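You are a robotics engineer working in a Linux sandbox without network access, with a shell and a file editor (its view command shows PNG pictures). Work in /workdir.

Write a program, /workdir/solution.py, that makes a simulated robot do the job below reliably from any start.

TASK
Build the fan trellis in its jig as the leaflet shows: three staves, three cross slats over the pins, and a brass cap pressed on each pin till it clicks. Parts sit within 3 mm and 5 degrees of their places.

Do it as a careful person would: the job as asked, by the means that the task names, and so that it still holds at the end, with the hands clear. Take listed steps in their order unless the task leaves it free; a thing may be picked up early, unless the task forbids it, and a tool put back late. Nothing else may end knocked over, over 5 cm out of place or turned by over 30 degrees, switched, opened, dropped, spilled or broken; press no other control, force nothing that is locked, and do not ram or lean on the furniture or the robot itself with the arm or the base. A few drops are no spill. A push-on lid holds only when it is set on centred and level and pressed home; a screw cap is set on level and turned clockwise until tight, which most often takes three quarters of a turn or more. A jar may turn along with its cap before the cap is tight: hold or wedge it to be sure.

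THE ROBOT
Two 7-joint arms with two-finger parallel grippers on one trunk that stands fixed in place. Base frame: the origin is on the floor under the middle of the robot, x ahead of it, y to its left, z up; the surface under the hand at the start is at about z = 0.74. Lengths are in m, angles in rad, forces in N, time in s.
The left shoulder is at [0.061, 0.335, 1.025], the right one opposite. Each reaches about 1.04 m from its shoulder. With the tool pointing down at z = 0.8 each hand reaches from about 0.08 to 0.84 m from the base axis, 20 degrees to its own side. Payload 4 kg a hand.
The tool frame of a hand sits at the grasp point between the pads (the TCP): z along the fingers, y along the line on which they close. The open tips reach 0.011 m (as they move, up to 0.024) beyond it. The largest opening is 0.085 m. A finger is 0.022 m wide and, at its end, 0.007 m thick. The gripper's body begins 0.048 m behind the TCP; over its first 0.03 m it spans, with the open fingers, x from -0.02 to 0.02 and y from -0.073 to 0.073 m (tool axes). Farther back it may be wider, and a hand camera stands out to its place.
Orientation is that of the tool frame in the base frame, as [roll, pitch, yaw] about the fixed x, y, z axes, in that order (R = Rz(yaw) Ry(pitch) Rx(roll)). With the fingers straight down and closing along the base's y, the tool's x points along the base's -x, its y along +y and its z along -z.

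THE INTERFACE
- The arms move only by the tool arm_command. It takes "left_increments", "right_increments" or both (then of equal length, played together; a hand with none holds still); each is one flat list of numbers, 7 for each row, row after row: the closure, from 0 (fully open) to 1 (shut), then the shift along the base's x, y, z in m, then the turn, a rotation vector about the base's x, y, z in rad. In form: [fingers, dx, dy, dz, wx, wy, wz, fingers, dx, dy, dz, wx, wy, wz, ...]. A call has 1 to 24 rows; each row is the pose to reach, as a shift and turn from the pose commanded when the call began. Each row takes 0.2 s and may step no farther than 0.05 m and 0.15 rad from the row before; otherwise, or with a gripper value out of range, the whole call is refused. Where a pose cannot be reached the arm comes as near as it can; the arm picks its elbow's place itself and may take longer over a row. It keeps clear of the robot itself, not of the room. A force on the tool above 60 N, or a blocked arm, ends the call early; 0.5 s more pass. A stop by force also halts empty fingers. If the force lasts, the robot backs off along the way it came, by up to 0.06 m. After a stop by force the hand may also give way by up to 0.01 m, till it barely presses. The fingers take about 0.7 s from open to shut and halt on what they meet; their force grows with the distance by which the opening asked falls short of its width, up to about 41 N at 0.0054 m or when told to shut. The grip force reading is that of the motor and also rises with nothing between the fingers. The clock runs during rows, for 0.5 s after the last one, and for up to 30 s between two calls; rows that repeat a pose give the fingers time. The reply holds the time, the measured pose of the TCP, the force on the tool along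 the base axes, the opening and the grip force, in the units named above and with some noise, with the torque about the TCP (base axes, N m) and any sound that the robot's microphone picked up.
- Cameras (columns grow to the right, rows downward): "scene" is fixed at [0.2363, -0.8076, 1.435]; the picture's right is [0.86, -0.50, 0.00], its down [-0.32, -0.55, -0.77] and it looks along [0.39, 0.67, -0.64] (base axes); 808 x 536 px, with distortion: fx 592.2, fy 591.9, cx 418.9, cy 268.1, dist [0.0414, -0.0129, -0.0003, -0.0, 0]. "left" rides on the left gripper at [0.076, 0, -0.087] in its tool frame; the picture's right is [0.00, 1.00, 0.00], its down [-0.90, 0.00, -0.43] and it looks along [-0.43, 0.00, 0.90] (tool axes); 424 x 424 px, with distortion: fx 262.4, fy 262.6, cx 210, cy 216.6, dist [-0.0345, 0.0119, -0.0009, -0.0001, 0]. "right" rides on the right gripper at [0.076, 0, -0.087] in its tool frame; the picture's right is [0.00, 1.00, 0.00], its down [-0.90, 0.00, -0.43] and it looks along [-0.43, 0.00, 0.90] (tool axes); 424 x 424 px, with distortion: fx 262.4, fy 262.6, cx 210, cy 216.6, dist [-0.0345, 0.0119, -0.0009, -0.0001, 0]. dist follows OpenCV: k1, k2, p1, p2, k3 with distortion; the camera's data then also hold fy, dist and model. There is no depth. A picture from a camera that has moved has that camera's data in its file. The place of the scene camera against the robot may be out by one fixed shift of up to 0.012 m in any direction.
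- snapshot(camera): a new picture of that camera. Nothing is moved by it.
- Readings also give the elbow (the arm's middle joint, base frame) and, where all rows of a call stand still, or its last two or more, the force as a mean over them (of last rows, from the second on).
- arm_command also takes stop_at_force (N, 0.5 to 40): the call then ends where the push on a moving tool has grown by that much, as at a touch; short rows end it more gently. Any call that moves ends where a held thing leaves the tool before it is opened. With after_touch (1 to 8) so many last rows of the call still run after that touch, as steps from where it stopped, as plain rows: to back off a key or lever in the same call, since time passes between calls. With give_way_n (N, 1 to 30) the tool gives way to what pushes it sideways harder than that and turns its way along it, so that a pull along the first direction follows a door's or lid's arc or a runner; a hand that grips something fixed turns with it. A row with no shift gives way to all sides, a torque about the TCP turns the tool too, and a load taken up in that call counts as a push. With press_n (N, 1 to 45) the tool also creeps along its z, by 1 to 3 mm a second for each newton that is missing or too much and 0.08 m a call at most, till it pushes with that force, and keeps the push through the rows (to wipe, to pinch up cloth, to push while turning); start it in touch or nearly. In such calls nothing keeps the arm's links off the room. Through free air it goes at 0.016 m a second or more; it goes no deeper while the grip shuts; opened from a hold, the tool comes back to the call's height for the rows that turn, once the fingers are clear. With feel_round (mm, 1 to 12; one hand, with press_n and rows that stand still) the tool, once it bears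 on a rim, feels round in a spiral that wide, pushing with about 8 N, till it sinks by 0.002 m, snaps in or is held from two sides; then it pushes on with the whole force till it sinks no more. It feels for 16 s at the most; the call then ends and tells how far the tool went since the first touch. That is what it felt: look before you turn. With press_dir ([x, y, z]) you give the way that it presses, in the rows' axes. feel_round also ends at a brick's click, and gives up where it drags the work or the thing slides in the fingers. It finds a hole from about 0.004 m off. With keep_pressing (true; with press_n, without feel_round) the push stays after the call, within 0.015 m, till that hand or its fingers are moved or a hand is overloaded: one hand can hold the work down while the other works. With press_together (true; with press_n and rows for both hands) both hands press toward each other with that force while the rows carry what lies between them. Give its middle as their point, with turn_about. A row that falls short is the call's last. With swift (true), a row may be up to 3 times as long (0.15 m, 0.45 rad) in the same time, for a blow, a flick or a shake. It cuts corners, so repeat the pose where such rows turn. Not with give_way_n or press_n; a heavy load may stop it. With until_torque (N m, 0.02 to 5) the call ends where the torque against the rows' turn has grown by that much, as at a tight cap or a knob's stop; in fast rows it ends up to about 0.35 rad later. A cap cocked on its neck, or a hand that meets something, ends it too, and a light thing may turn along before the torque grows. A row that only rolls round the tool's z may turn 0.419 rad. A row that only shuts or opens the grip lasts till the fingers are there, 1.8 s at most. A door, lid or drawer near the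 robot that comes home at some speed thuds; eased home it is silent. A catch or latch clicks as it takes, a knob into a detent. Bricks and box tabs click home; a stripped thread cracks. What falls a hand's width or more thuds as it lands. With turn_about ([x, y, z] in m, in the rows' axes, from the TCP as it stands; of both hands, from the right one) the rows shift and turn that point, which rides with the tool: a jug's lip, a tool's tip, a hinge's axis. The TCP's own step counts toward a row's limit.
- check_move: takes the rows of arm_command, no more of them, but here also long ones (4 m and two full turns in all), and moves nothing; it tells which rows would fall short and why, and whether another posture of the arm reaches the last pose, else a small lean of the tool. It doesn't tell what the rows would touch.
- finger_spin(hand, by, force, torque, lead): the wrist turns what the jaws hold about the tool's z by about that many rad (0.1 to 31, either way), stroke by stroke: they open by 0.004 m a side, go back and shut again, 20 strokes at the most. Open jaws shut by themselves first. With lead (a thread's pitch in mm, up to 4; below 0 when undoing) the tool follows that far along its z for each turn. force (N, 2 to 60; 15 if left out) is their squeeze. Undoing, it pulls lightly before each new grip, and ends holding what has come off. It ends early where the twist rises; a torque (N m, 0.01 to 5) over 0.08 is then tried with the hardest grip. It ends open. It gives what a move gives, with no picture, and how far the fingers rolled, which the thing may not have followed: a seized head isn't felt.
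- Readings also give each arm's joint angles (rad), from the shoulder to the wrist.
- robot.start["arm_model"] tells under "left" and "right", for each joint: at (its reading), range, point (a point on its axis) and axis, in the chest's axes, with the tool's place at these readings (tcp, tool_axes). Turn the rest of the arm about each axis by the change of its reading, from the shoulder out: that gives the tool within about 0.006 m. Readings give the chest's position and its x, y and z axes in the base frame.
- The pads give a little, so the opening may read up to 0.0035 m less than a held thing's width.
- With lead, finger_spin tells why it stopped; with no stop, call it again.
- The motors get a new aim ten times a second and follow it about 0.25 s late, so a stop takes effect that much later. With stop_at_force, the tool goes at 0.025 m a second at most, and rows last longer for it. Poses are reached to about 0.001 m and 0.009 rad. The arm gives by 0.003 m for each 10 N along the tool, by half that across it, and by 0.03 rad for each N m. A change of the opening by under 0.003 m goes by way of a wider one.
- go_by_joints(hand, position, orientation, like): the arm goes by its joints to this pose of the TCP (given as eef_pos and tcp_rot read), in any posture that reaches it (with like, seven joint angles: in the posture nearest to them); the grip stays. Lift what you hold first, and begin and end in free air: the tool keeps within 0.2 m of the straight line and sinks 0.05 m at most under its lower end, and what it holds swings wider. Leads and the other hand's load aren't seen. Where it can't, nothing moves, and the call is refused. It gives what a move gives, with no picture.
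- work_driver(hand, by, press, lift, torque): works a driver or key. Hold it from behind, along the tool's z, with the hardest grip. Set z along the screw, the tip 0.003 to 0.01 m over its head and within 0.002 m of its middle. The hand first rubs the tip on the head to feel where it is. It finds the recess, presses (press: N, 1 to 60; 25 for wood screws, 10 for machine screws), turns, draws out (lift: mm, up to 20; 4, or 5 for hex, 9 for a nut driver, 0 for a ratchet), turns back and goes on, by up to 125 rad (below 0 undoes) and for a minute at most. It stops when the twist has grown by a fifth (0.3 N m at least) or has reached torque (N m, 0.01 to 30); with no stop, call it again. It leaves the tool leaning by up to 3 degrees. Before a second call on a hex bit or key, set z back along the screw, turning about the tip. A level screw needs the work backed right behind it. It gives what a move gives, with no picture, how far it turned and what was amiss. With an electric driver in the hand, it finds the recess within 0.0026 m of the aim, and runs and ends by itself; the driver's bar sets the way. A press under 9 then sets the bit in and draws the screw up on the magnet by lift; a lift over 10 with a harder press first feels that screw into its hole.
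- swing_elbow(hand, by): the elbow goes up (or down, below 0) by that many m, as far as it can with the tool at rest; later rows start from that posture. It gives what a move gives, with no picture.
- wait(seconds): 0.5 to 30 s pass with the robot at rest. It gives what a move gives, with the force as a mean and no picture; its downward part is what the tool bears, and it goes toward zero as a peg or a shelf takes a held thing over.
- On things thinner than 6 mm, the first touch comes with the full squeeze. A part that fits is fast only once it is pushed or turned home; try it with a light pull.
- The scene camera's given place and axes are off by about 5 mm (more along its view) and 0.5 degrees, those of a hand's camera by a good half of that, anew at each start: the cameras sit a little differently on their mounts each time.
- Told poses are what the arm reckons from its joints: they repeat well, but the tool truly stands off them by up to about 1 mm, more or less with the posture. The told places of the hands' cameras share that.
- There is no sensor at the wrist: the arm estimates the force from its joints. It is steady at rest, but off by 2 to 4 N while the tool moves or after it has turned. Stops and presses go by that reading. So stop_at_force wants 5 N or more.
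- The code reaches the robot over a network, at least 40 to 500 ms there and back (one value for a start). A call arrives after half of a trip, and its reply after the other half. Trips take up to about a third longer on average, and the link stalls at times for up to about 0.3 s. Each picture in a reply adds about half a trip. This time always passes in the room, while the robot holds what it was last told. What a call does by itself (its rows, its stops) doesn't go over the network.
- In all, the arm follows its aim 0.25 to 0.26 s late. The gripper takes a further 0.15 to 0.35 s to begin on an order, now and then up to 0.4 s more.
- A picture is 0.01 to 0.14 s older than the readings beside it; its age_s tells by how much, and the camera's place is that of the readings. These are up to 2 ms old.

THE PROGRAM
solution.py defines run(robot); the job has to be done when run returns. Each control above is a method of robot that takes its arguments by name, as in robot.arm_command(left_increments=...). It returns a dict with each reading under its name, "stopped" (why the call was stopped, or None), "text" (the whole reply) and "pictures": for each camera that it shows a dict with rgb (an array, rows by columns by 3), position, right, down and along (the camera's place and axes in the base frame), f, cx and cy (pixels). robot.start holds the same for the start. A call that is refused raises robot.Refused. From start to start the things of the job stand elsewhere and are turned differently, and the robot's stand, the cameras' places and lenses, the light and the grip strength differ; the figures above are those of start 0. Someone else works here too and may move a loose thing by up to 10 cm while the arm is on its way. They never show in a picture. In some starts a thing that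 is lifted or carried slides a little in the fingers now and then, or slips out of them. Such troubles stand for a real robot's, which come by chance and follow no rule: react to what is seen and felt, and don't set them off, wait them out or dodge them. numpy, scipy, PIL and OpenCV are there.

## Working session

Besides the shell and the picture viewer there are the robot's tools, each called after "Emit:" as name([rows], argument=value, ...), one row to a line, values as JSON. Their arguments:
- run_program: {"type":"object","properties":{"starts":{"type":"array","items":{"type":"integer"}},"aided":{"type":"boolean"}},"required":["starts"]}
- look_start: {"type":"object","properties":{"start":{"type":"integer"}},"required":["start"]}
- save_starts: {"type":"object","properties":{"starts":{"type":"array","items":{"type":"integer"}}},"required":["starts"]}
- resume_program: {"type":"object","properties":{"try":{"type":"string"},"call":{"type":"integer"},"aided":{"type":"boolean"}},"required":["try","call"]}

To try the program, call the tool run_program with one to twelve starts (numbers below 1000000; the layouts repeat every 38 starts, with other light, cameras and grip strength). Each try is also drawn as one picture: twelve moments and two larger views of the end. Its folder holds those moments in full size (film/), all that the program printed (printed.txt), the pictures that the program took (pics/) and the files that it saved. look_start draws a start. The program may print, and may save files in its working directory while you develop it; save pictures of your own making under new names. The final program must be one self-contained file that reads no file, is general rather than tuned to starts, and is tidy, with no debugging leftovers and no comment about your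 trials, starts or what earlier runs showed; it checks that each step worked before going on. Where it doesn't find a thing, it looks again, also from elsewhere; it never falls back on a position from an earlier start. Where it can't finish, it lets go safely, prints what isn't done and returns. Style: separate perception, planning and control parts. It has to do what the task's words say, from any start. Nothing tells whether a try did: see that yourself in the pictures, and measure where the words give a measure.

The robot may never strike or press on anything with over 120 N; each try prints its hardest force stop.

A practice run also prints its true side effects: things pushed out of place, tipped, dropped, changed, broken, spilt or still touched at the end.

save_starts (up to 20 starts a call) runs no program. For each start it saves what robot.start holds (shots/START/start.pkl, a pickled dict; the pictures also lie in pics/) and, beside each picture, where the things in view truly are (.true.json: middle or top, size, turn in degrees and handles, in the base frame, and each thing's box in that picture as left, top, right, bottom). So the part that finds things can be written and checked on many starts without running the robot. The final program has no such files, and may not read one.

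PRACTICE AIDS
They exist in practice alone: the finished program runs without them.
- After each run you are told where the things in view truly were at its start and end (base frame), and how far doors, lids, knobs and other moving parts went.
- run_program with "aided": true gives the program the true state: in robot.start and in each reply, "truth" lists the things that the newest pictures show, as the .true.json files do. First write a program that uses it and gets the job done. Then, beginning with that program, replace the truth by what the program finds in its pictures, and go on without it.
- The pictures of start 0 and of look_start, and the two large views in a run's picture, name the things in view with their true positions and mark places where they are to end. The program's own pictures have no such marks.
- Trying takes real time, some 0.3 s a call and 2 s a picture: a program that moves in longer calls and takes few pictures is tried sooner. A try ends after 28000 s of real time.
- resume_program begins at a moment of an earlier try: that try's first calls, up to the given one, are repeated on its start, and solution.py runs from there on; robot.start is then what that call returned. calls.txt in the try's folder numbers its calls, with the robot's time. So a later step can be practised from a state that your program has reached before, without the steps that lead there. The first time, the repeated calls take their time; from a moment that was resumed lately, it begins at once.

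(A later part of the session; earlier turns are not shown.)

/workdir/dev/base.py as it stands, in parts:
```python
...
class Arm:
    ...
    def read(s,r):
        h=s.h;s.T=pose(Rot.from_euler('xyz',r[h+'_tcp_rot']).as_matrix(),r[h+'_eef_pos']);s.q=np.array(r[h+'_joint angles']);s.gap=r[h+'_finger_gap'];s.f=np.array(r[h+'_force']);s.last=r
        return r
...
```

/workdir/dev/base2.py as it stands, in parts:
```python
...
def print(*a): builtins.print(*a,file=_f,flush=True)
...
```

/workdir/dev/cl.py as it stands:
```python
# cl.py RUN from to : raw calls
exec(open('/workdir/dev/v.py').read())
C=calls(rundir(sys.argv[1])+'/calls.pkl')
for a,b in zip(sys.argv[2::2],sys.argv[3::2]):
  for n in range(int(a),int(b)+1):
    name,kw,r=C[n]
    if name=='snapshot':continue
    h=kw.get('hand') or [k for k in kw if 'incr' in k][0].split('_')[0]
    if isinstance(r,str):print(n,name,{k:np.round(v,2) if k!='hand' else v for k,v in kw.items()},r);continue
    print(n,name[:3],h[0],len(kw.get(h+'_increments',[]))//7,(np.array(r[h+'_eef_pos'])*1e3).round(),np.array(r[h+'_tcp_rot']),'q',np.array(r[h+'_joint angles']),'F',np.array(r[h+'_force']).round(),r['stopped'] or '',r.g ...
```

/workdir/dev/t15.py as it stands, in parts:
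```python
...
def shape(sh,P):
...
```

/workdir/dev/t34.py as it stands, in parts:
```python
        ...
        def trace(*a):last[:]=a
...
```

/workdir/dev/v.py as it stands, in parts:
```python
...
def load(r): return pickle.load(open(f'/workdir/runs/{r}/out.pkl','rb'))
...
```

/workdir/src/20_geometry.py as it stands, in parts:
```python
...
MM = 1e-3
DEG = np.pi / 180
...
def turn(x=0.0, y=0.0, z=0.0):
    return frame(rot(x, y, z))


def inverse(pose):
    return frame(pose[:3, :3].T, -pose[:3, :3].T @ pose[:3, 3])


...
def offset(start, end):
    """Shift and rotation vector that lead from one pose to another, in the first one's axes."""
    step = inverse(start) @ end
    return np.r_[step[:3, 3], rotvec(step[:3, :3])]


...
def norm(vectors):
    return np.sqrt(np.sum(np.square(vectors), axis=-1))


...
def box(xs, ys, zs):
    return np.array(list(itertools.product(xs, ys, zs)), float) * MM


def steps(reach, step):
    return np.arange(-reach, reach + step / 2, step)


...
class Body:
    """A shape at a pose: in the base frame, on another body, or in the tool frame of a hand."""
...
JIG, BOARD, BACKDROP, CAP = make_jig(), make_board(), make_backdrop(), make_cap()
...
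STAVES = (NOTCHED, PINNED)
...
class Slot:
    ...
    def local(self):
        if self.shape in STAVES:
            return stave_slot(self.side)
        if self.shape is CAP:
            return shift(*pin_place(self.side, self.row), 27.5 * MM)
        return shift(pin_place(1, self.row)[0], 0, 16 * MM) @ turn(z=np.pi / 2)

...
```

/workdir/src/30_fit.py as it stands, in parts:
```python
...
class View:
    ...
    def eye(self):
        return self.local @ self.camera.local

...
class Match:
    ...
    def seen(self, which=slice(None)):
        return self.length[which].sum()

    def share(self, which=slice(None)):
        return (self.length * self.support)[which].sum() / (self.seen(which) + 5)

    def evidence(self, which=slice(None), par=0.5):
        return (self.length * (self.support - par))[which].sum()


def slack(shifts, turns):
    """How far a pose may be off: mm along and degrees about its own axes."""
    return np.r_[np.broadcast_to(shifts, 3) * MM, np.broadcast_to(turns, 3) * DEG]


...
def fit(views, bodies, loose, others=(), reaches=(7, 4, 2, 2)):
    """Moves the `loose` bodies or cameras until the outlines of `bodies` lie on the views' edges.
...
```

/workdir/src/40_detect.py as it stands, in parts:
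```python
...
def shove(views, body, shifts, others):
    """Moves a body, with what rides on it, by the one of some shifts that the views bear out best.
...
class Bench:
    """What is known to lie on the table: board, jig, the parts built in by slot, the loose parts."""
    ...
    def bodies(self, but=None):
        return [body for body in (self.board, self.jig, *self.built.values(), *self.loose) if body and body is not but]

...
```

View /workdir/dev/a.png

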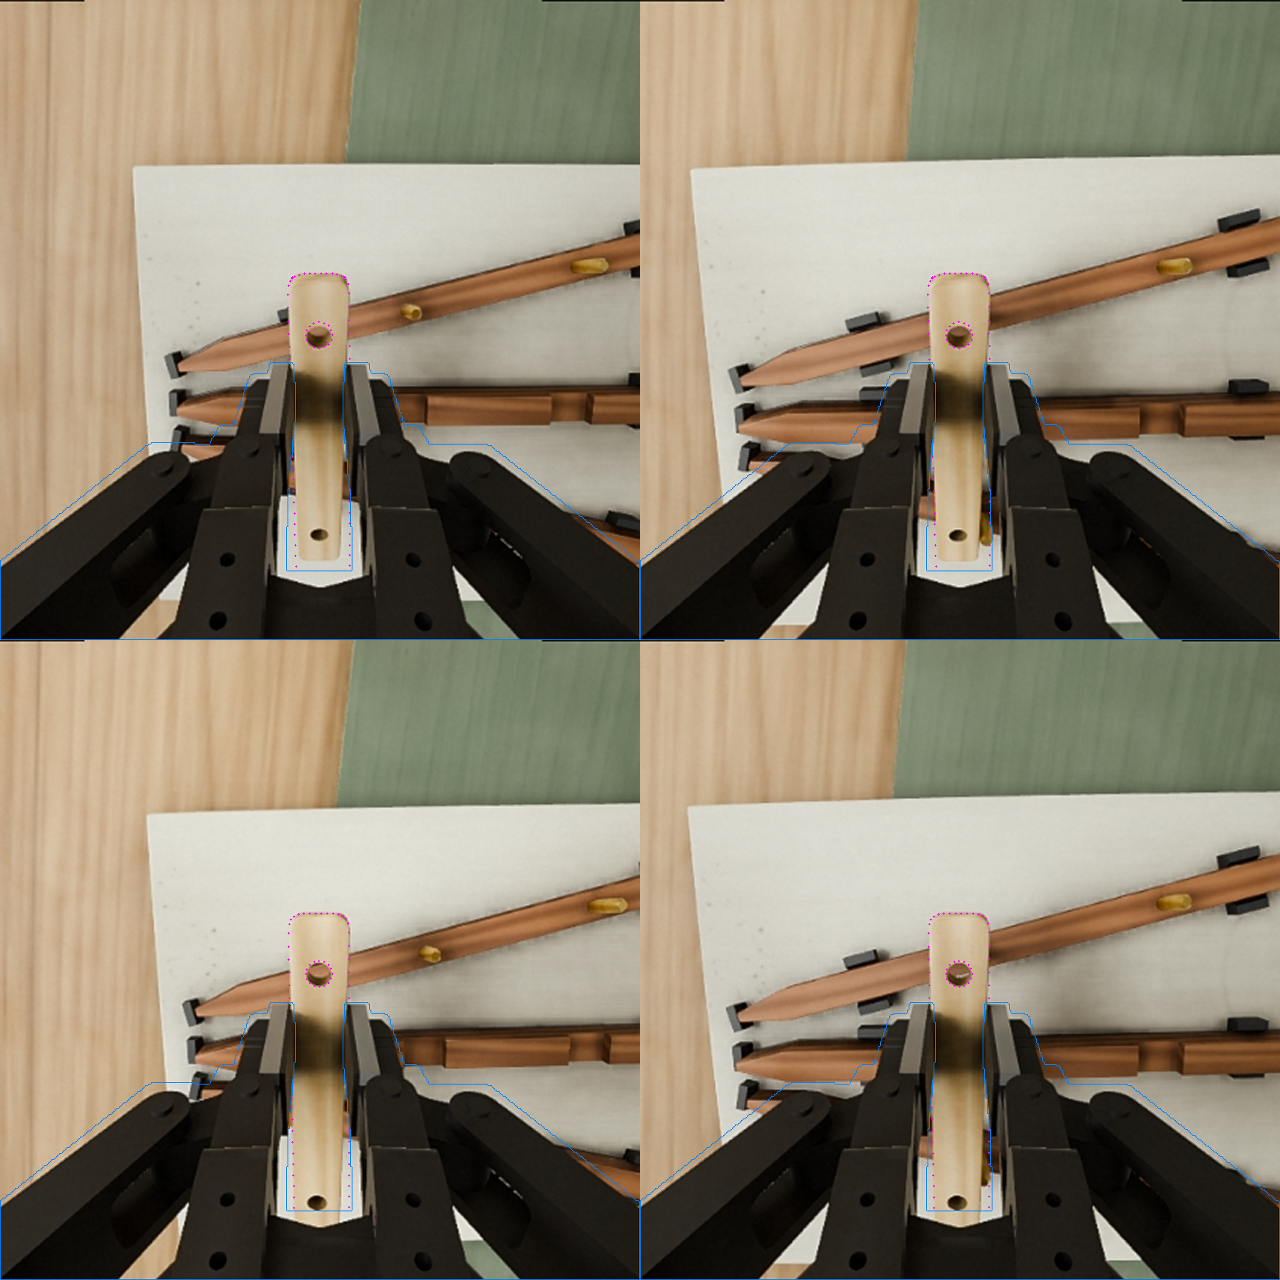

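```bash
cd /workdir; cp -r src /tmp/src_018; cat > dev/t36.py <<'E'
exec(open('/workdir/dev/t34.py').read().split("if __name__")[0])
P=eval(sys.argv[2])
def track_load(self, views, load):
    others = self.bodies()
    firm = slack((2, 0.3, 0.6), 0.3)
    slid = slack((1.5 if load.shape in STAVES else P['sx'], 0.3, 2), (0.3, 3, 0.3))
    def search(pitches, shifts, gives):
        grip = Body(None, np.eye(4), hand=load.hand)
        held = Body(load.shape, load.local, grip, load.hand)
        guesses = [Body(load.shape, turn(y=pitch * DEG) @ load.local, hand=load.hand) for pitch in pitches]
        likeliest = max(guesses, key=lambda guess: shove(views[-P['nv']:], guess, shifts, others))
        grip.local = likeliest.local @ inverse(load.local)
        for give in gives:
            match = fit(views, [held], {grip: (np.eye(4), give)}, others, P['reach'])
            if grip.local[0, 3] < 1.5 * MM:
                break
        return match, held.pose, grip
    if load.shape is CAP:
        match,pose,grip=search((0,),box(steps(2, 0.5), (0,), steps(6, 0.5) + 4),(firm,slid))
    else:
        a=search(steps(*P['p1']),box(steps(2, 0.5), (0,), steps(P['z1'], 0.5) + P['z1']-2),(slid,))
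        b=search(steps(27,1.5),box(steps(P['x'], 0.5), (0,), steps(10, 0.5) + 8),(slid*P['k'],))
        d=b[0].evidence()-a[0].evidence()
        if norm(a[1][:3,3]-b[1][:3,3])>3*MM and P.get('v'):print('  ',load.shape.name,views[-1].n,round(d,1),round(a[0].evidence()),offset(np.eye(4), a[2].local)[[0,2,4]] / slack(1, 1)[[0,2,4]],offset(np.eye(4), b[2].local)[[0,2,4]] / slack(1, 1)[[0,2,4]])
        match,pose,grip=b if d>P['m'] else a
    load.local = pose
    trace("load", match.share(), match.seen())
    return match.share(match.newest) > 0.35
Bench.track_load=track_load
exec("if __name__"+open('/workdir/dev/t34.py').read().split("if __name__")[1])
E
time python dev/t36.py '009_* 010_* 011_* 013_* 014_* 018_*' "dict(sx=.6,nv=1,reach=(5,3,2,2),p1=(18,1.5),z1=6,x=6,k=3,m=25,v=1)" 2>&1 | cut -c1-170 | tail -120
```

```text
   pinned stave 80 -1.4 183 [-1.18  0.93 -0.73] [-2.33  4.04 -0.26]
   long slat 431 59.5 48 [ 0.02 -0.86  4.71] [-1.62 -7.12  1.81]
   short slat 600 96.9 135 [-2.66  1.52 14.6 ] [-5.13  5.73 13.11]
   short slat 188 131.6 37 [-1.2  -5.76  1.51] [-8.89  6.5  18.88]
617
010  20 58 notched [0.1 0.3 -0.1] 0 [-0.2 -0.7 0.6] 0 => True 0.77 [1.2 -1.0 -3.6] 1.22
010   3 268 long [2.2 0.5 -10.0] 3 [2.5 0.6 -10.6] 3 => True 0.54 [0.9 0.8 -6.6] 7.50
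010   3 280 long [12.7 0.9 -11.1] 5 [12.7 0.2 -11.0] 5 => True 0.72 [12.2 0.1 -5.2] 8.19
010   3 343 long [1.8 0.5 -9.7] 3 [2.9 0.6 -10.1] 3 => True 0.53 [1.5 0.5 -6.7] 7.88
010   3 355 long [12.1 1.0 -10.5] 5 [11.5 0.3 -10.5] 5 => True 0.71 [11.2 0.3 -5.0] 7.41
010   3 408 long [-0.7 0.7 4.5] 4 [-0.5 0.1 5.1] 4 => True 0.74 [0.7 0.0 1.5] 2.25
010   3 419 long [0.5 0.2 -2.1] 7 [0.3 0.4 -1.8] 7 => True 0.78 [3.1 0.4 -0.2] 5.11
010   3 431 long [6.0 0.7 -9.3] 5 [6.3 0.8 -9.8] 5 => True 0.75 [7.2 0.9 -1.8] 2.63
010   4 237 short [-2.9 0.4 9.5] 13 [-3.1 0.1 8.3] 11 => True 0.66 [0.3 0.1 -0.3] 9.25
010   5 104 pinned [0.3 -0.2 6.7] 2 [0.2 -0.1 6.9] 2 => True 0.79 [0.1 -0.1 0.2] 0.57
011  14 55 notched [-0.8 -0.0 4.1] 0 [-1.2 0.5 4.3] 0 => True 0.75 [0.2 0.6 -2.2] 0.95
011   8 558 pinned [0.9 0.5 5.1] 1 [0.2 0.5 5.3] 0 => True 0.82 [1.2 0.6 0.7] 1.29
011   8 600 short [-1.4 0.4 10.0] 13 [-1.8 -0.1 10.1] 13 => True 0.81 [-0.2 -0.1 -0.2] 12.8
013  39 115 pinned [-0.5 0.2 0.0] 0 [-0.6 -0.1 0.2] 0 => True 0.69 [1.0 -0.1 -2.9] 0.62
013  46 757 cap [-0.5 -0.1 -4.9] 0 [-0.1 0.8 -4.8] 0 => True 0.82 [5.3 0.7 -4.2] 0.13
013  52 80 pinned [-3.1 0.1 8.9] 4 [-2.9 0.1 9.2] 4 => True 0.75 [-0.7 0.2 1.3] 4.99
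013  57 599 cap [0.5 -1.3 3.9] 1 [0.2 -1.1 4.0] 0 => True 0.78 [-1.1 -0.9 3.8] 0.23
014  59 504 cap [-2.5 -1.2 4.2] 1 [-2.4 -1.7 5.3] 1 => True 0.85 [-2.6 -1.7 2.4] 0.44
014  61 54 notched [0.4 0.5 -0.0] 0 [0.3 -0.3 0.8] 0 => True 0.69 [2.1 -0.3 -3.6] 1.01
014  71 227 medium [-1.0 -1.3 0.4] 0 [-0.9 -0.8 1.2] 0 => True 0.74 [-0.5 -0.8 2.9] 0.57
014  78 117 pinned [-0.9 -0.5 5.6] 2 [-1.6 0.1 5.7] 2 => True 0.85 [-0.6 -0.0 0.1] 2.32
018 154 163 pinned [0.7 -0.2 7.5] 0 [1.2 -0.0 7.6] 1 => True 0.86 [0.9 -0.0 0.9] 1.49
018 154 188 short [-3.5 -0.2 13.1] 20 [-3.5 -0.2 13.1] 19 => True 0.73 [0.8 -0.1 0.4] 19
018 154 199 short [-2.9 -0.9 11.6] 11 [-2.6 -0.4 12.5] 11 => True 0.63 [-2.8 -0.1 12.6] 0.49
018 154 211 short [-1.3 -0.6 7.3] 0 [-1.0 -0.4 7.1] 1 => True 0.75 [-0.5 0.2 3.9] 0.68
cap 276 [0.55 0.62 0.67 0.79] [1.01 1.7  2.18]
short 58 [0.59 0.63 0.65 0.74] [1.21 1.93 3.07]
medium 54 [0.56 0.63 0.66 0.75] [1.08 2.18 2.88]
long 63 [0.53 0.58 0.66 0.75] [1.51 2.61 8.12]
pinned 111 [0.62 0.69 0.73 0.8 ] [0.99 1.89 2.49]
notched 55 [0.69 0.74 0.78 0.84] [0.96 1.67 2.96]
real	2m28.269s
user	4m43.382s
sys	0m5.822s
```

```bash
cd /workdir; python dev/cl.py 018_start154 188 196 | cut -c1-220; dev/lg 018_start117 40 90 150 | head -30; cat dev/wrap.py
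```

```text
189 arm r 3 [540. 128. 815.] [-3.13 -0.28  1.66] q [ 0.4   1.03 -0.56  1.11  0.29  0.94  0.82] F [-7.  0.  4.]   
190 arm r 2 [540. 128. 814.] [-3.13 -0.28  1.66] q [ 0.4   1.03 -0.56  1.11  0.29  0.94  0.82] F [-7.  0.  4.]   
191 arm r 2 [542. 127. 814.] [-3.14 -0.29  1.66] q [ 0.4   1.03 -0.56  1.13  0.29  0.92  0.82] F [-7. -0.  3.]   
192 arm r 12 [543. 128. 810.] [ 3.13 -0.3   1.66] q [ 0.39  1.03 -0.56  1.15  0.3   0.87  0.82] F [-15.  -9.  34.]   
193 arm r 15 [544. 128. 810.] [ 3.13 -0.3   1.66] q [ 0.39  1.03 -0.56  1.15  0.29  0.87  0.82] F [-14.  -8.  33.]   
194 arm r 15 [544. 128. 810.] [ 3.13 -0.31  1.65] q [ 0.39  1.03 -0.56  1.15  0.29  0.87  0.82] F [-12.  -7.  30.]   
195 arm r 9 [506. 117. 842.] [ 3.14 -0.32  1.69] q [ 0.36  0.93 -0.6   1.29  0.28  0.84  0.82] F [ 0. -0. -0.]   
196 arm r 2 [503. 120. 844.] [-3.14 -0.31  1.68] q [ 0.37  0.92 -0.59  1.29  0.27  0.85  0.8 ] F [-0. -1.  0.]   
[42 78s] track 0.88 0.88 0.88 943 <jig e[-0.4 0.1 0.4] t3/2>
[42 78s] track 0.97 0.97 0.97 1.03e+03 <jig e[-0.3 0.2 0.4] t3/2>
[42 78s] track 0.91 0.91 0.91 990 <jig e[-0.0 -0.2 0.2] t2/2>
[42 78s] calibrated left 0.20 [-3.3 0.2 -1.1 -0.0 -0.1 -0.1]
[42 78s] slat? 0.94 740 0.84 0.86 43.9 48.8 <short e[0.4 0.7 -0.0] t0/0>
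[42 78s] slat? 0.85 805 0.23 0.68 41 8.47 <short NONE [656.0 369.8 757.3]>
[42 78s] slat? 0.72 796 0.29 0.064 2.87 -12.5 <short NONE [750.6 265.2 756.9]>
[42 78s] slat? 0.68 754 0.41 0.63 -10.6 20.5 <short e[0.6 0.6 1.1] t0/0>
[42 78s] slat? 0.28 189 0.24 0.45 -14.8 0 <short NONE [560.5 -402.4 745.0]>
[42 78s] slat? 0.95 952 0.87 0.86 46.6 50.8 <medium e[0.3 0.5 -0.4] t0/0>
[42 78s] slat? 0.81 999 0.67 0 9.92 7.01 <medium NONE [595.7 366.7 756.6]>
[42 78s] slat? 0.85 862 0.82 0 33.2 3.71 <medium NONE [722.4 -299.3 760.7]>
[42 78s] slat? 0.81 964 0.00807 0.47 5.10 5.63 <medium NONE [715.8 265.0 756.9]>
[42 78s] slat? 0.44 318 0.11 0.16 0 -1.20 <medium NONE [586.3 267.8 745.5]>
[42 78s] slat? 0.95 971 0.85 0.82 34.7 20.2 <long e[0.4 0.5 -0.2] t0/0>
[42 78s] slat? 0.75 1.08e+03 0.10 0.59 -37 -2.69 <long NONE [615.2 265.2 757.5]>
[42 78s] slat? 0.67 1.24e+03 0.000138 0.25 -3.57 -9.29 <long NONE [681.4 324.9 759.1]>
[42 78s] slat? 0.85 1.16e+03 0.46 0.19 8.60 26.9 <long NONE [616.7 367.8 757.3]>
[42 78s] slat? 0.33 161 0.44 0.025 0 -8.46 <long NONE [602.9 -404.7 746.9]>
[42 78s] stave? 0.95 0.93 275 <notched e[0.5 0.2 0.9] t0/0>
[42 78s] stave? 0.94 0.95 414 <pinned e[0.7 0.2 0.9] t0/0>
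[42 78s] stave? 0.90 0.88 378 <pinned e[0.3 0.2 0.1] t1/0>
[42 78s] stave? 0.30 0.21 -242 <pinned NONE [570.0 340.0 771.0]>
[42 78s] stave? 0.29 0.62 21.6 <notched NONE [458.2 359.6 752.4]>
[42 78s] stave? 0.29 0.56 6.92 <notched NONE [680.6 371.0 755.1]>
[42 78s] stave? 0.29 0.55 -39.6 <notched NONE [764.7 325.6 757.1]>
[42 78s] stave? 0.29 0.54 137 <pinned NONE [820.6 265.2 764.5]>
[42 78s] stave? 0.28 0.43 -64.5 <notched NONE [549.9 265.4 754.8]>
[42 78s] survey <board e[0.7 0.6 0.9] t0/0> <jig e[-0.3 -0.0 -0.1] t2/2> <short e[0.4 0.7 -0.0] t0/0> <medium e[0.3 0.5 -0.4] t0/0> <long e[0.4 0.5 -0
[46 110s] accept notched stave 0.91 0.93 778 <notched e[0.0 0.1 0.6] t0/0>
"""Development only: records every call for offline replay; the program never sees the truth."""
import pickle,time,sys,traceback,numpy as np
DROPS=[0,0]
class Logged:
    def __init__(s,robot,path='calls.pkl'):
        s._r=robot;s.Refused=robot.Refused;s._f=open(path,'wb');s.start=dict(robot.start)
        s._log('start',{},dict(s.start));s.truth=s.start.pop('truth',None) or [];s.t=0;s.n=0;s.armed=False;s.p,s.left=DROPS[:2];s.only=(DROPS+[''])[2];s.shape='';s.rng=np.random.default_rng()
    def _log(s,*a): pickle.dump(a,s._f);s._f.flush()
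    def inject(s,kw):
        k=[k for k in kw if 'incre' in k][0];R=np.reshape(kw[k],(-1,7)).copy()
        armed,s.armed=s.armed,len(R)==1 and R[0,0]==1
        if armed and len(R)>6 and R[-1,3]>.01 and s.rng.random()<s.p and s.left>0 and s.only in s.shape:
            i=s.rng.integers(2,len(R)-2);R[i:,0]=.5;kw[k]=R[:i+3].ravel().tolist();s.left-=1;return k
    def __getattr__(s,name):
        def call(**kw):
            s.n+=1;inj=name=='arm_command' and s.inject(kw)
            try: r=getattr(s._r,name)(**kw)
            except s.Refused as e: s._log(name,kw,str(e));raise
            if inj:r=s._r.arm_command(**{inj:[1,0,0,0,0,0,0]});r['stopped']='INJECTED DROP'
            s._log(name,kw,r);s.t=r.get('time',s.t)
            if name=='snapshot':s.truth=r.get('truth') or []
            elif name!='arm_command':s.trace('JOINTS')
            if r.get('heard') and r['heard']!='snap':s.trace('HEARD',r['heard'])
            return {k:v for k,v in r.items() if k!='truth'}
        return call
def fmt(x,T):
    if hasattr(x,'shape') and hasattr(x,'local'):
        k=x.shape.name.split()[0];c=[t for t in T if k in t['name']];P=x.pose
        p=(P@[0,0,{'pinned':.009,'notched':.0025,'jig':-.0025}.get(k,0),1])[:3];tl=np.degrees(np.arccos(np.clip(P[2,2],-1,1)))
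        if not c: return f'<{k} {fmt(p*1e3,T)} t{tl:.0f}>'
        t=min(c,key=lambda t:np.linalg.norm(p-t['centre']));e=(p-t['centre'])*1e3
        if np.abs(e).max()>15:return f'<{k} NONE {fmt(p*1e3,T)}>'
        return f"<{k} e{fmt(e,T)} t{tl:.0f}/{t['tilt']}>"
    if isinstance(x,np.ndarray):return '['+' '.join('%.1f'%v for v in x.ravel())+']'
    if isinstance(x,(float,np.floating)):return '%.3g'%x if abs(x)<.1 or abs(x)>10 else '%.2f'%x
    if isinstance(x,tuple):return ' '.join(fmt(v,T) for v in x)
    return str(x)
def wrap(run,G,path='calls.pkl',log='log.txt'):
    def run2(robot):
        r=Logged(robot,path);f=open(log,'w')
        def trace(*a):print(f'[{r.n} {r.t:.0f}s]',fmt(a,r.truth),file=f,flush=True)
        def say(*a):trace('SAY',*a);print(f'[{r.n}]',*a)
        hook(G,r);G['print']=say;G['trace']=r.trace=trace
        try: run(r)
        except Exception: say(traceback.format_exc()[-500:])
    return run2
def calls(path):
    out=[]
    with open(path,'rb') as f:
        while True:
            try: out.append(pickle.load(f))
            except EOFError: return out
def hook(G,r,path='eps.pkl'):
    """records the arguments of the bench's perception calls"""
    f=open(path,'wb');V=G['View'];vi=V.__init__
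    def init(s,*a):vi(s,*a);s.n=r.n
    V.__init__=init
    A=G['Arm'];ag=A.grip
    def grip(s,lie,g):r.shape=lie.shape.name;return ag(s,lie,g)
    A.grip=grip
    def pk(x,B):
        if isinstance(x,V):return ('view',x.n,x.camera.hand,x.camera.local,x.camera.references,x.told,x.gap)
        if isinstance(x,G['Body']):return ('body',x.shape.name,x.pose,x.hand,B.loose.index(x) if x in B.loose else None)
        if isinstance(x,G['Slot']):return ('slot',x.shape.name,x.side,x.row)
        if isinstance(x,list):return [pk(y,B) for y in x]
        return None if isinstance(x,G['TopView']) else x
    def w(name,fn):
        def g(B,*a,**k):
            st=dict(board=B.board and B.board.local,jig=B.jig and B.jig.local,built=[(pk(s,B),b.local) for s,b in B.built.items()],loose=[(b.shape.name,b.pose) for b in B.loose])
            pickle.dump((name,r.n,st,pk(list(a),B)),f);f.flush();return fn(B,*a,**k)
        return g
    for name in ('identify','confirm','track','track_load','find_parts','find_fixtures','find_pin','find_near'):
        if hasattr(G['Bench'],name):setattr(G['Bench'],name,w(name,getattr(G['Bench'],name)))
def ROLL(r):
    import os
    on=int(abs(r.start['left_eef_pos'][0])*1e4)%2==0
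    if on:r.p=0;r.left=3
    return on
```

```bash
cd /workdir; cat src/50_plan.py
```

```text
# ==================================================================================================
# PLANNING
# ==================================================================================================

PARKING_Y = 0.57


def pointing_down(heading, lean=0.0):
    """Tool axes with the camera towards `heading` and the fingers leaning that way by `lean`."""
    return rot(z=heading) @ rot(x=np.pi) @ rot(y=lean)


class Chain:
    """One arm's seven joints."""

    EASY = np.array([0, 0.7, 0, 1.3, 0, 1.1, 0])
    SWIVEL, WRIST_BEND = 2, 5

    def __init__(self, model, chest):
        self.at, self.limits = np.array(model["at"]), np.array(model["range"])
        # The wrist is kept bent one way, so that it never flips over.
        self.limits[self.WRIST_BEND, 0] = 0.15
        axes, points = unit(np.array(model["axis"])) @ chest[:3, :3].T, carry(chest, model["point"])
        self.lines = np.stack([np.c_[axes, np.zeros(7)], np.c_[points, np.ones(7)]], -1)
        self.twists = np.zeros((7, 4, 4))
        self.twists[:, :3, :3], self.twists[:, :3, 3] = np.cross(np.eye(3), axes[:, None]), np.cross(points, axes)
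        self.tool = chest @ frame_of(model["tool_axes"], model["tcp"])
        self.shoulder, self.side = points[1], np.sign(points[1, 1])
        self.hub = np.array([0.5, 0.25 * self.side, TABLE_Z + 0.19])
        self.upper_arm, self.forearm, self.hand_length = norm(np.diff([*points[1::2], self.tool[:3, 3]], axis=0))

    def forward(self, joints):
        """The tool's pose and its Jacobian."""
        angles = (joints - self.at)[:, None, None]
        turns = np.eye(4) + np.sin(angles) * self.twists + (1 - np.cos(angles)) * (self.twists @ self.twists)
        links = np.array(list(itertools.accumulate(turns, np.matmul)))
        tool = links[-1] @ self.tool
        axes, points = (links @ self.lines)[:, :3].transpose(2, 0, 1)
        return tool, np.vstack([np.cross(axes, tool[:3, 3] - points).T, axes.T])

    def track(self, pose, joints, fixed=()):
        """The joints nearest to the given ones that reach a pose, or None."""
        for _ in range(30):
            tool, jacobian = self.forward(joints)
            error = np.r_[pose[:3, 3] - tool[:3, 3], rotvec(pose[:3, :3] @ tool[:3, :3].T)]
            if np.abs(error).max() < 5e-4:
                return joints
            jacobian[:, list(fixed)] = 0
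            step = jacobian.T @ np.linalg.solve(jacobian @ jacobian.T + 1e-4 * np.eye(6), error)
            joints = joints + step * min(1, 0.5 / np.abs(step).max())
        return None

    def allows(self, joints, margin):
        low, high = self.limits.T
        return joints is not None and np.all((joints > low + margin) & (joints < high - margin))

    def posture(self, pose):
        """The joints that reach a pose with the elbow up, or None."""
        joints = self.track(pose, self.EASY, [self.SWIVEL])
        if joints is not None:
            joints = (joints + np.pi) % (2 * np.pi) - np.pi
        return joints if self.allows(joints, 0.13) else None

    def azimuth(self, place):
        return np.arctan2(place[..., 1] - self.shoulder[1], place[..., 0] - self.shoulder[0])

    def strain(self, poses):
        """A quick cost of tool poses, for a stretched arm and a straight or wound-up wrist."""
        wrist = poses[..., :3, 3] - self.hand_length * poses[..., :3, 2]
        reach, azimuth = norm(wrist - self.shoulder), self.azimuth(wrist)
        spare = self.upper_arm + self.forearm - reach
        cosine = (self.forearm ** 2 + reach ** 2 - self.upper_arm ** 2) / (2 * self.forearm * reach)
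        pitch = np.arcsin((wrist[..., 2] - self.shoulder[2]) / reach) - np.arccos(np.clip(cosine, -1, 1))
        outward = poses[..., 0, 2] * np.cos(azimuth) + poses[..., 1, 2] * np.sin(azimuth)
        bend = np.sin(pitch) * outward - np.cos(pitch) * poses[..., 2, 2]
        winding = np.arccos(np.cos(np.arctan2(poses[..., 0, 1], -poses[..., 1, 1]) - azimuth)) / np.pi
        cost = (np.square(np.maximum(1.2 - spare / 0.09, 0)) + np.square(np.maximum(2 - bend / 0.25, 0))
                + 0.7 * winding ** 2 + 3 * winding ** 16)
        own_side = np.minimum(wrist[..., 1] * self.side, poses[..., 1, 3] * self.side) > 0.21 - PARKING_Y
        return np.where((spare > 0.014) & (spare < 0.46) & (bend > 0.24) & own_side, cost, np.inf)


@lru_cache(maxsize=None)
def hand_points(gap):
    """Points all over the gripper, its camera and the wrist, in the tool frame."""
    solids = make_gripper(gap).solids + [Solid(lathe([(50, -82), (55, -350)], sides=8), DARK),
                                         Solid(box((30, 100), (-48, 48), (-190, -72)), DARK)]
    points = []
    for solid in solids:
        spacing = 2.5 * MM if solid.points[:, 2].max() > 0 else 15 * MM
        points += [np.linspace(a, b, int(norm(b - a) / spacing) + 2) for a, b, _, _ in solid.creases()]
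    return np.unique(np.vstack(points).round(5), axis=0)


class Room:
    """The solids that a hand and its load have to keep clear of."""

    ENOUGH = 12 * MM
    NEAREST_X = 0.19
    # Heights are known better than places, so room above a level face counts several times.
    ABOVE = 4

    def __init__(self, bench, but=None):
        bodies = bench.bodies(but) + ([Body(BACKDROP, bench.board.pose)] if bench.board else [])
        self.planes, spans = [], []
        for body in bodies:
            for solid in body.shape.solids:
                planes, corners = solid.planes @ inverse(body.pose), carry(body.pose, solid.points)
                self.planes.append(planes * np.where(planes[:, 2:3] > 0.98, self.ABOVE, 1))
                spans.append((corners.min(0) - self.ENOUGH, corners.max(0) + self.ENOUGH))
        self.lows, self.highs = np.reshape(spans, (-1, 2, 3)).transpose(1, 0, 2)
        tops = [carry(b.pose, b.shape.corners)[:, 2].max() for b in bodies if b.shape is not BACKDROP]
        self.travel_z = max(tops + [JIG_Z + 30 * MM]) + 18 * MM

    def clearance(self, points):
        least = min(self.ENOUGH, self.ABOVE * (points[:, 2].min() - TABLE_Z), points[:, 0].min() - self.NEAREST_X)
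        for index in np.flatnonzero(np.all((self.highs > points.min(0)) & (self.lows < points.max(0)), 1)):
            near = points[np.all((points > self.lows[index]) & (points < self.highs[index]), 1)]
            if len(near):
                planes = self.planes[index]
                least = min(least, (near @ planes[:, :3].T + planes[:, 3]).max(1).min())
        return least


def glide(start, end, step, long_way=False):
    """Poses a row apart from start to end; the turn is about the upright as far as it can be."""
    change = end[:3, :3] @ start[:3, :3].T
    twist = np.arctan2(change[1, 0] - change[0, 1], change[0, 0] + change[1, 1])
    tilt = rotvec(rot(z=-twist) @ change)
    twist -= np.copysign(2 * np.pi, twist) * long_way
    way = end[:3, 3] - start[:3, 3]
    count = int(max(norm(way) / step, np.hypot(twist, norm(tilt)) / 0.135)) + 1
    return [frame(rot(z=twist * t) @ rot(*tilt * t) @ start[:3, :3], start[:3, 3] + way * t)
            for t in np.arange(1, count + 1) / count]


def at_hub(chain, pose, straight=False):
    """The pose moved to where the arm can turn its hand freely, with the wrist wound as before."""
    if straight:
        pose = frame(rot(*swing(pose[:3, 2], -UP)) @ pose[:3, :3], pose[:3, 3])
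    hand = chain.hand_length / 2 * pose[:3, 2]
    swivel = rot(z=chain.azimuth(chain.hub) - chain.azimuth(pose[:3, 3] - hand))
    return frame(swivel @ pose[:3, :3], chain.hub + swivel @ hand * (1, 1, 0))


def plan_route(chain, joints, start, goal, points, room, pace):
    """Poses that lead up, across and down to a goal within the joints' ranges, or None."""
    def lack(pose):
        return max(0, room.travel_z - carry(pose, points)[:, 2].min())

    def across(first, last, hub, long_way):
        if not hub:
            return glide(first, last, pace, long_way)
        inward, outward = (at_hub(chain, pose, hub == "straight") for pose in (first, last))
        return glide(first, inward, pace) + glide(inward, outward, pace, long_way) + glide(outward, last, pace)

    def passable(poses):
        now = joints
        margin = min(0.05, 0.5 * np.abs(joints[:, None] - chain.limits).min())
        for pose in poses:
            before, now = now, chain.track(pose, now)
            if not chain.allows(now, margin) or np.abs(now - before).max() > 0.6:
                return False
        return chain.allows(now, 0.09) and abs(now[chain.SWIVEL]) < 1.3

    for hub, long_way in itertools.product((None, "leaning", "straight"), (False, True)):
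        first, last = (shift(z=lack(pose)) @ pose for pose in (start, goal))
        extra = shift(z=max(lack(pose) for pose in across(first, last, hub, long_way)))
        first, last = extra @ first, extra @ last
        cruise = across(first, last, hub, long_way)
        rise = glide(start, first, 0.02) + [first] if first[2, 3] > start[2, 3] + 1 * MM else [first]
        poses = rise + cruise + [last] + glide(last, goal, 0.02)
        if all(room.clearance(carry(pose, points)) > 0 for pose in cruise) and passable(poses):
            return poses
    return None


def viewing(target, distance, heading, lean, above_middle=0.15):
    """The tool pose from which the camera shows a target a little above its picture's middle."""
    axes = pointing_down(heading, lean)
    return frame(axes, target - axes @ carry(CAMERA_MOUNT, distance * unit(np.array([0, -above_middle, 1]))))


def plan_overviews(chain, places, room):
    """For each place on the table a pose that looks down on it from high up, if there is one."""
    poses = []
    for x, y in places:
        target = np.array([x, y, TABLE_Z])
        options = (viewing(target, distance, chain.azimuth(target) * share, lean, 0.3)
                   for lean in (0.35, 0.55, 0.15) for share in (0.3, 1) for distance in (0.35, 0.3))
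        poses += itertools.islice((pose for pose in options if np.isfinite(chain.strain(pose))
                                   and chain.posture(pose) is not None
                                   and room.clearance(carry(pose, hand_points(FULL_GAP))) > 0), 1)
    return poses


def plan_view(chain, start, target, distance, slant, earlier, room):
    """A handy pose that shows a target from another side than the earlier views did, or None."""
    options = [viewing(target, distance * farther, heading, lean) for farther in (1, 1.3)
               for heading in np.arange(0, 360, 20) * DEG for lean in (-0.15, 0.1, 0.35, 0.65, 0.9)]
    poses = np.array(options)
    eyes = (poses @ CAMERA_MOUNT)[:, :3, 3]
    sights = unit(eyes - target)
    turning = np.arccos(np.clip((np.einsum("nij,ij->n", poses[:, :3, :3], start[:3, :3]) - 1) / 2, -1, 1))
    costs = (chain.strain(poses) + 0.5 * turning + 4 * (np.arccos(sights[:, 2]) - slant) ** 2
             + 4 * norm(eyes - target) / distance)
    for view in earlier:
        apart = np.arccos(np.clip(sights @ unit(view.eye[:3, 3] - target), -1, 1))
        costs += 8 * np.maximum(0.6 - apart, 0)
    for pose in poses[np.argsort(costs)[:np.isfinite(costs).sum()]]:
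        points = carry(pose, hand_points(FULL_GAP))
        if points[:, 2].min() > room.travel_z and room.clearance(points) > 0 and chain.posture(pose) is not None:
            return pose
    return None


def plan_aiming(chain, hover, shape, room):
    """Two poses near a hovering one, from which the camera sees past the load to its slot."""
    across = hover[:3, 1]
    ahead = np.cross(UP, across)
    stands = ((0.06, 0.05, 0.015), (0, 0.022, 0.003)) if shape is CAP else ((0, 0.04, 0.025), (0, 0, 0.012))
    poses = []
    for back, aside, higher in stands:
        options = [shift(*scale * (side * aside * across - back * ahead) + higher * UP) @ hover
                   for scale in (1, 0.7, 0.4) for side in (1, -1)]
        options.sort(key=lambda pose: chain.strain(pose) - 50 * norm(pose[:3, 3] - hover[:3, 3]))
        poses.append(next((pose for pose in options if chain.posture(pose) is not None
                           and room.clearance(carry(pose, hand_points(0.02))) > 0), options[-1]))
    return poses


def turned(pose, count):
    """The pose at even turns about its own z."""
    return np.array([pose @ turn(z=2 * np.pi * k / count) for k in range(count)])


class Lie:
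    """How a part lies: frames to grip it in (z up, y across the jaws) and its pose in them.

    `tip` turns such a frame so that the part lies a side nearer to upright.
    `excess` is by how much it may prove wider between the jaws than its shape is.
    """

    def __init__(self, part, excess=2.5 * MM):
        pose, self.excess, self.needs_both_hands = part.pose, excess, False
        if part.shape is CAP:
            angle = np.arccos(np.clip(pose[2, 2], -1, 1))
            on_end = abs(pose[2, 2]) > np.cos(18 * DEG)
            angle = np.pi * round(angle / np.pi) if on_end else angle
            self.frames = turned(shift(*part.place) @ turn(z=0 if on_end else np.arctan2(pose[1, 2], pose[0, 2])),
                                 24 if on_end else 1)
            self.local, self.tip = turn(y=angle), turn(y=-min(angle, 80 * DEG))
        else:
            level = levelled(pose)
            roll = offset(level, pose)[3]
            roll = np.arctan(np.tan(roll)) if part.shape in SLATS else roll
            square = np.pi / 2 * round(roll / (np.pi / 2))
            angle = square if abs(roll - square) < 16 * DEG else roll
            self.frames = turned(level @ turn(x=(roll - angle) * (abs(roll - angle) > 6 * DEG)), 1)
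            self.needs_both_hands = part.shape in STAVES and angle == square != 0
            most = 90 * DEG if self.needs_both_hands else 36 * DEG
            self.local, self.tip = turn(x=angle), turn(x=-np.clip(angle, -most, most))
        self.shape, self.upright = part.shape, angle == 0


@dataclass
class Grasp:
    """The tool's pose in a frame of a Lie, the part's width there, and the opening to come with."""
    cost: float
    tool: np.ndarray
    width: float
    opening: float


LEANS = (0, 9, -9, 18, -18, 26, -26, 34, -34)
# By how many mm the jaws may open wider than a part, and what that costs.
PLAYS = {14: 0, 7: 1.5, 4: 5}
# Pads that overlap a part by less than this ride up over it as they close.
LEAST_BITE = 3.2 * MM


def holds_of(lie, height):
    """Where a part may be gripped, with costs: mm along it from its middle, and above its bottom."""
    if lie.shape is CAP:
        tips = (2.5, 4.5, 6.5, 8.5) if lie.upright else (1.2, 2.5, 3.8, 6, 8.5, 11.5)
        return {x: (x / 3) ** 2 for x in (0, 3, -3, 5.5, -5.5, 7.5, -7.5)}, {tip: (tip - tips[0]) / 2 for tip in tips}
    alongs = [side * x for x in (0, 22, 35, 58, 75, 104, 135) for side in (1, -1)
              if x < lie.shape.half_length / MM - 5]
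    if lie.shape is PINNED and not lie.upright:
        alongs = [x for x in alongs if np.abs(np.subtract(PIN_XS, x)).min() > 30]
    tips = {tip: tip - 1.5 for tip in (1.5, 4.5, 8) if tip < height / MM - 3}
    if lie.shape in SLATS and lie.upright:
        tips = {-4: 0, 1.5: 3, 4.5: 6}
    return {x: abs(x) / 30 for x in alongs}, tips


def flanks_of(points):
    """Points along the two lines or faces by which the jaws would hold a convex piece."""
    flanks = (points[np.abs(points[:, 1] - y) < 0.1 * MM] for y in (points[:, 1].min(), points[:, 1].max()))
    return [np.vstack([np.linspace(a, b, 40) for a, b in itertools.combinations_with_replacement(flank, 2)])
            for flank in flanks]


def grasps_of(lie):
    """Grasps across a part, in which both pads reach well over its flanks."""
    section = np.vstack([carry(lie.local, solid.points) for solid in lie.shape.solids
                         if solid.points[:, 0].min() < 0 < solid.points[:, 0].max()])
    low, high, flanks = section.min(0), section.max(0), flanks_of(section)
    _, width, height = high - low
    pad = make_gripper(round(width, 3)).solids[0].points
    jaws = Solid(np.vstack([pad * (1, 0, 1) + (0, side, 0) for side in (-1, 1)]), DARK)
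    alongs, tips = holds_of(lie, height)
    grasps = []
    for heading, lean, along, tip in itertools.product((0, np.pi), LEANS, alongs, tips):
        tool = frame(pointing_down(heading, lean * DEG), (along * MM, (low[1] + high[1]) / 2, 0))
        depth = carry(tool, pad)[:, 2].min() - low[2]
        tool = tool @ shift(z=(depth - tip * MM) / np.cos(lean * DEG))
        bite = -max(jaws.distance(carry(inverse(tool), flank)).min() for flank in flanks)
        end_out_of_view = lie.shape in SLATS and along * np.cos(heading) < 0
        cost = ((lean / (20 if lie.upright else 30)) ** 2 + alongs[along] + tips[tip]
                + 2 * max(0, 5.5 - bite / MM) ** 2 + 0.6 * end_out_of_view)
        if bite > LEAST_BITE:
            grasps += [Grasp(cost + extra, tool, width, round(width + play * MM, 3)) for play, extra in PLAYS.items()]
    return grasps


@dataclass
class Transfer:
    """An arm grips a part in the frame `start` and brings that frame to `end`."""
    cost: float
    arm: object
    lie: Lie
    grasp: Grasp
    start: np.ndarray
    end: np.ndarray


@lru_cache(maxsize=None)
def swept_points(opening, width):
    """Points of a hand that closes on a part: a few of its finger tips, and all."""
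    tips = [make_gripper(gap).solids[side].points for gap in (opening, width) for side in (0, 1)]
    return np.vstack(tips), np.vstack([hand_points(opening), hand_points(width)])


def cheapest(chain, frames, costs, grasp, room, bound=np.inf):
    """The least cost under `bound` of a grasp in one of some frames, and that frame or None."""
    tools = frames @ grasp.tool
    costs = costs + chain.strain(tools)
    best = None
    for index in np.argsort(costs)[:60]:
        if costs[index] >= bound:
            break
        for points in swept_points(grasp.opening, round(grasp.width, 3)):
            clearance = room.clearance(carry(tools[index], points))
            cost = costs[index] + 8 * max(0, 1 - clearance / (6 * MM)) ** 2
            if clearance < 0.3 * MM or cost >= bound:
                break
        else:
            if all(chain.posture(shift(z=lift) @ tools[index]) is not None for lift in (0, 0.07)):
                bound, best = cost, frames[index]
    return bound, best


def plan_transfer(arms, lie, ends, room):
    """The cheapest transfer, or None; `ends` gives the frames and costs to end in for a grasp."""
    options = [(grasp.cost + arm.chain.strain(lie.frames @ grasp.tool).min(), arm, grasp)
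               for grasp in grasps_of(lie) for arm in arms]
    bound, best = np.inf, None
    for least, arm, grasp in sorted(options, key=lambda option: option[0]):
        if least >= bound:
            break
        taking, start = cheapest(arm.chain, lie.frames, grasp.cost, grasp, room, bound)
        if start is not None:
            frames, costs = ends(grasp)
            bound, end = cheapest(arm.chain, frames, costs + taking, grasp, room, bound)
            best = best if end is None else Transfer(bound, arm, lie, grasp, start, end)
    trace("plan", bound, best and (best.arm.hand, best.grasp.cost, np.arccos(-best.grasp.tool[2, 2]) / DEG, best.grasp.opening, best.grasp.tool[:3, 3] / MM))
    return best


def seatings(seat, shape):
    """The poses that are as good as the seat itself, by the part's symmetry."""
    return turned(seat, 24 if shape is CAP else 2 if shape in SLATS else 1)


def free_spots(bench, shape, but=None):
    """Frames on the board and the table near it, places by headings, and which are flat and free."""
    cell, size, first = 4 * MM, (130, 260), bench.board.place[:2] - (0.36, 0.52)
    grid = np.dstack([*(np.indices(size) * cell + first[:, None, None]), np.zeros(size)])
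    heights = resting_z(grid.reshape(-1, 3), bench.bodies(but)).reshape(size)
    heights = np.pad(heights[1:-1, 1:-1], 1, constant_values=np.inf)
    places, headings = grid[::6, ::6].reshape(-1, 3), turned(np.eye(4), 12)

    def under(heading, length, width):
        footprint = carry(heading, box(steps(length, 7), steps(width, 7), (0,)))
        cells = ((places[:, None] + footprint)[..., :2] - first) / cell
        cells = np.clip(cells.round().astype(int), 0, np.subtract(size, 1))
        return heights[cells[..., 0], cells[..., 1]]

    frames = np.tile(headings, (len(places), 1, 1, 1))
    frames[..., :3, 3] = places[:, None]
    free = np.zeros(frames.shape[:2], bool)
    half = shape.half_length / MM
    for k, heading in enumerate(headings):
        frames[:, k, 2, 3] = level = under(heading, min(half + 20, 120), 28).min(1)
        free[:, k] = (under(heading, half + 20, 28).max(1) < level + 1 * MM) & (level < JIG_Z - 9 * MM)
    return np.nan_to_num(frames, posinf=0), free


def spot_costs(places, start, shape):
    """Near spots are best, and for wood those on the board, against which it shows well."""
    return 3 * norm(places - start) + 2 * ((places[:, 2] < BOARD_Z - 2 * MM) & (shape is not CAP))


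def settings_down(lie, tip, spots, costs):
    """The `ends` for setting a part down, turned by `tip`, as low as the hand lets it come."""
    bottom = carry(tip @ lie.local, lie.shape.corners)[:, 2].min()

    def ends(grasp):
        fall = max(0, bottom + 1.2 * MM - carry(tip @ grasp.tool, hand_points(grasp.opening))[:, 2].min())
        return spots @ shift(z=fall - bottom) @ tip, costs + (fall / (2 * MM) if fall < 6 * MM else np.inf)

    return ends


def plan_regrasp(arms, bench, part, slot, shunned):
    """A transfer to a free spot that leaves a part righted, or handier for its slot; or None."""
    room, lie = Room(bench, part), Lie(part)
    spots, free = free_spots(bench, part.shape, part)
    seats = seatings(bench.seat(slot), part.shape)
    righted = Lie(Body(part.shape, shift(*part.place)), excess=7 * MM)
    onward = np.full(free.shape, np.inf)
    for grasp in sorted(grasps_of(righted), key=lambda grasp: grasp.cost)[:200]:
        for arm in arms:
            cost, seat = cheapest(arm.chain, seats, grasp.cost, grasp, room, onward.min() + 3)
            if seat is not None:
                onward = np.minimum(onward, cost + arm.chain.strain(spots @ grasp.tool))
    if part.shape is CAP:
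        onward[:] = onward.min(1, keepdims=True)
    usable = free & np.isfinite(onward) & (norm(spots[..., :2, 3] - part.place[:2]) > 0.02)
    if not usable.any():
        return None
    spots = spots[usable]
    places = spots[:, :3, 3]
    costs = spot_costs(places, part.place, part.shape) + shunned(places)
    handy = costs + 20 * np.min([norm(places - arm.chain.hub) for arm in arms], 0)
    ways = [(lie, lie.tip, costs + onward[usable])] * (not lie.needs_both_hands)
    if not lie.upright:
        # What cannot be righted from where it lies is first fetched out, a cap by any two of its sides.
        ways += [(lie, np.eye(4), handy)] + [(righted, np.eye(4), handy)] * (part.shape is CAP)
    transfers = (plan_transfer(arms, way, settings_down(way, tip, spots, costs - costs.min()), room)
                 for way, tip, costs in ways)
    return next(filter(None, transfers), None)


def plan_touch(arms, place, room):
    """The arm, and its pose, with the tips of its shut fingers on a place from above; or None."""
    options = []
    for arm, lean in itertools.product(arms, (0, 0.3, -0.3)):
        tips = Grasp(0, frame(pointing_down(0, lean), 6 * MM * abs(lean) * UP) @ shift(z=-tip_reach(0)), 0, 0)
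        cost, end = cheapest(arm.chain, turned(shift(*place), 24), 30 * abs(lean), tips, room)
        options += [] if end is None else [(cost, arm, end @ tips.tool)]
    return min(options, key=lambda option: option[0])[1:] if options else None


def plan_drag(part, towards, room):
    """A short, level way that takes a part farthest from the things round it."""
    points = carry(part.pose, part.shape.samples) * (1, 1, 0) + (part.place[2] + 1 * MM) * UP
    tall = np.vstack([points, points + 6 * MM * UP])
    ways = [length * MM * pose[:3, 0] for length in (8, 15, 25) for pose in turned(np.eye(4), 16)]

    def worth(way):
        narrowest = min(room.clearance(tall + share * way) for share in (0.25, 0.5, 0.75))
        return room.clearance(tall + way) + 5 * min(narrowest, 0) - 0.03 * norm(part.place + way - towards)

    return max(ways, key=worth)


def meetings(lie, room):
    """Frames between the arms in which one hand can pass a long part to the other, a side further round."""
    halfway = turn(*rotvec(lie.tip[:3, :3]) / 2)
    return np.array([shift(x, 0, room.travel_z + 0.03) @ turn(z=heading) @ halfway
                     for x in (0.5, 0.58) for heading in (0, np.pi)])


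def plan_handover(giver, taker, room):
    """The giver's frame, and the Lie, grasp and frame in which the taker gets the part; or None."""
    lie = Lie(Body(giver.lie.shape, giver.lie.tip @ giver.lie.local))
    grasps = sorted(grasps_of(lie), key=lambda grasp: grasp.cost)
    bound, best = np.inf, None
    for held in meetings(giver.lie, room):
        tool, taken = held @ giver.grasp.tool, held @ inverse(giver.lie.tip)
        if held[1, 2] * giver.chain.side < 0 or giver.chain.posture(tool) is None:
            continue
        hand = cKDTree(carry(tool, hand_points(giver.grasp.opening)))
        for grasp in grasps:
            cost, start = cheapest(taker.chain, taken[None], grasp.cost + giver.chain.strain(tool), grasp, room, bound)
            if start is not None:
                apart, _ = hand.query(carry(taken @ grasp.tool, hand_points(grasp.opening)))
                if apart.min() > 20 * MM:
                    bound, best = cost, (held, lie, grasp, taken)
    trace("handover", bound, best and (best[2].tool[:3, 3] / MM, np.arccos(-best[2].tool[2, 2]) / DEG))
    return best
```

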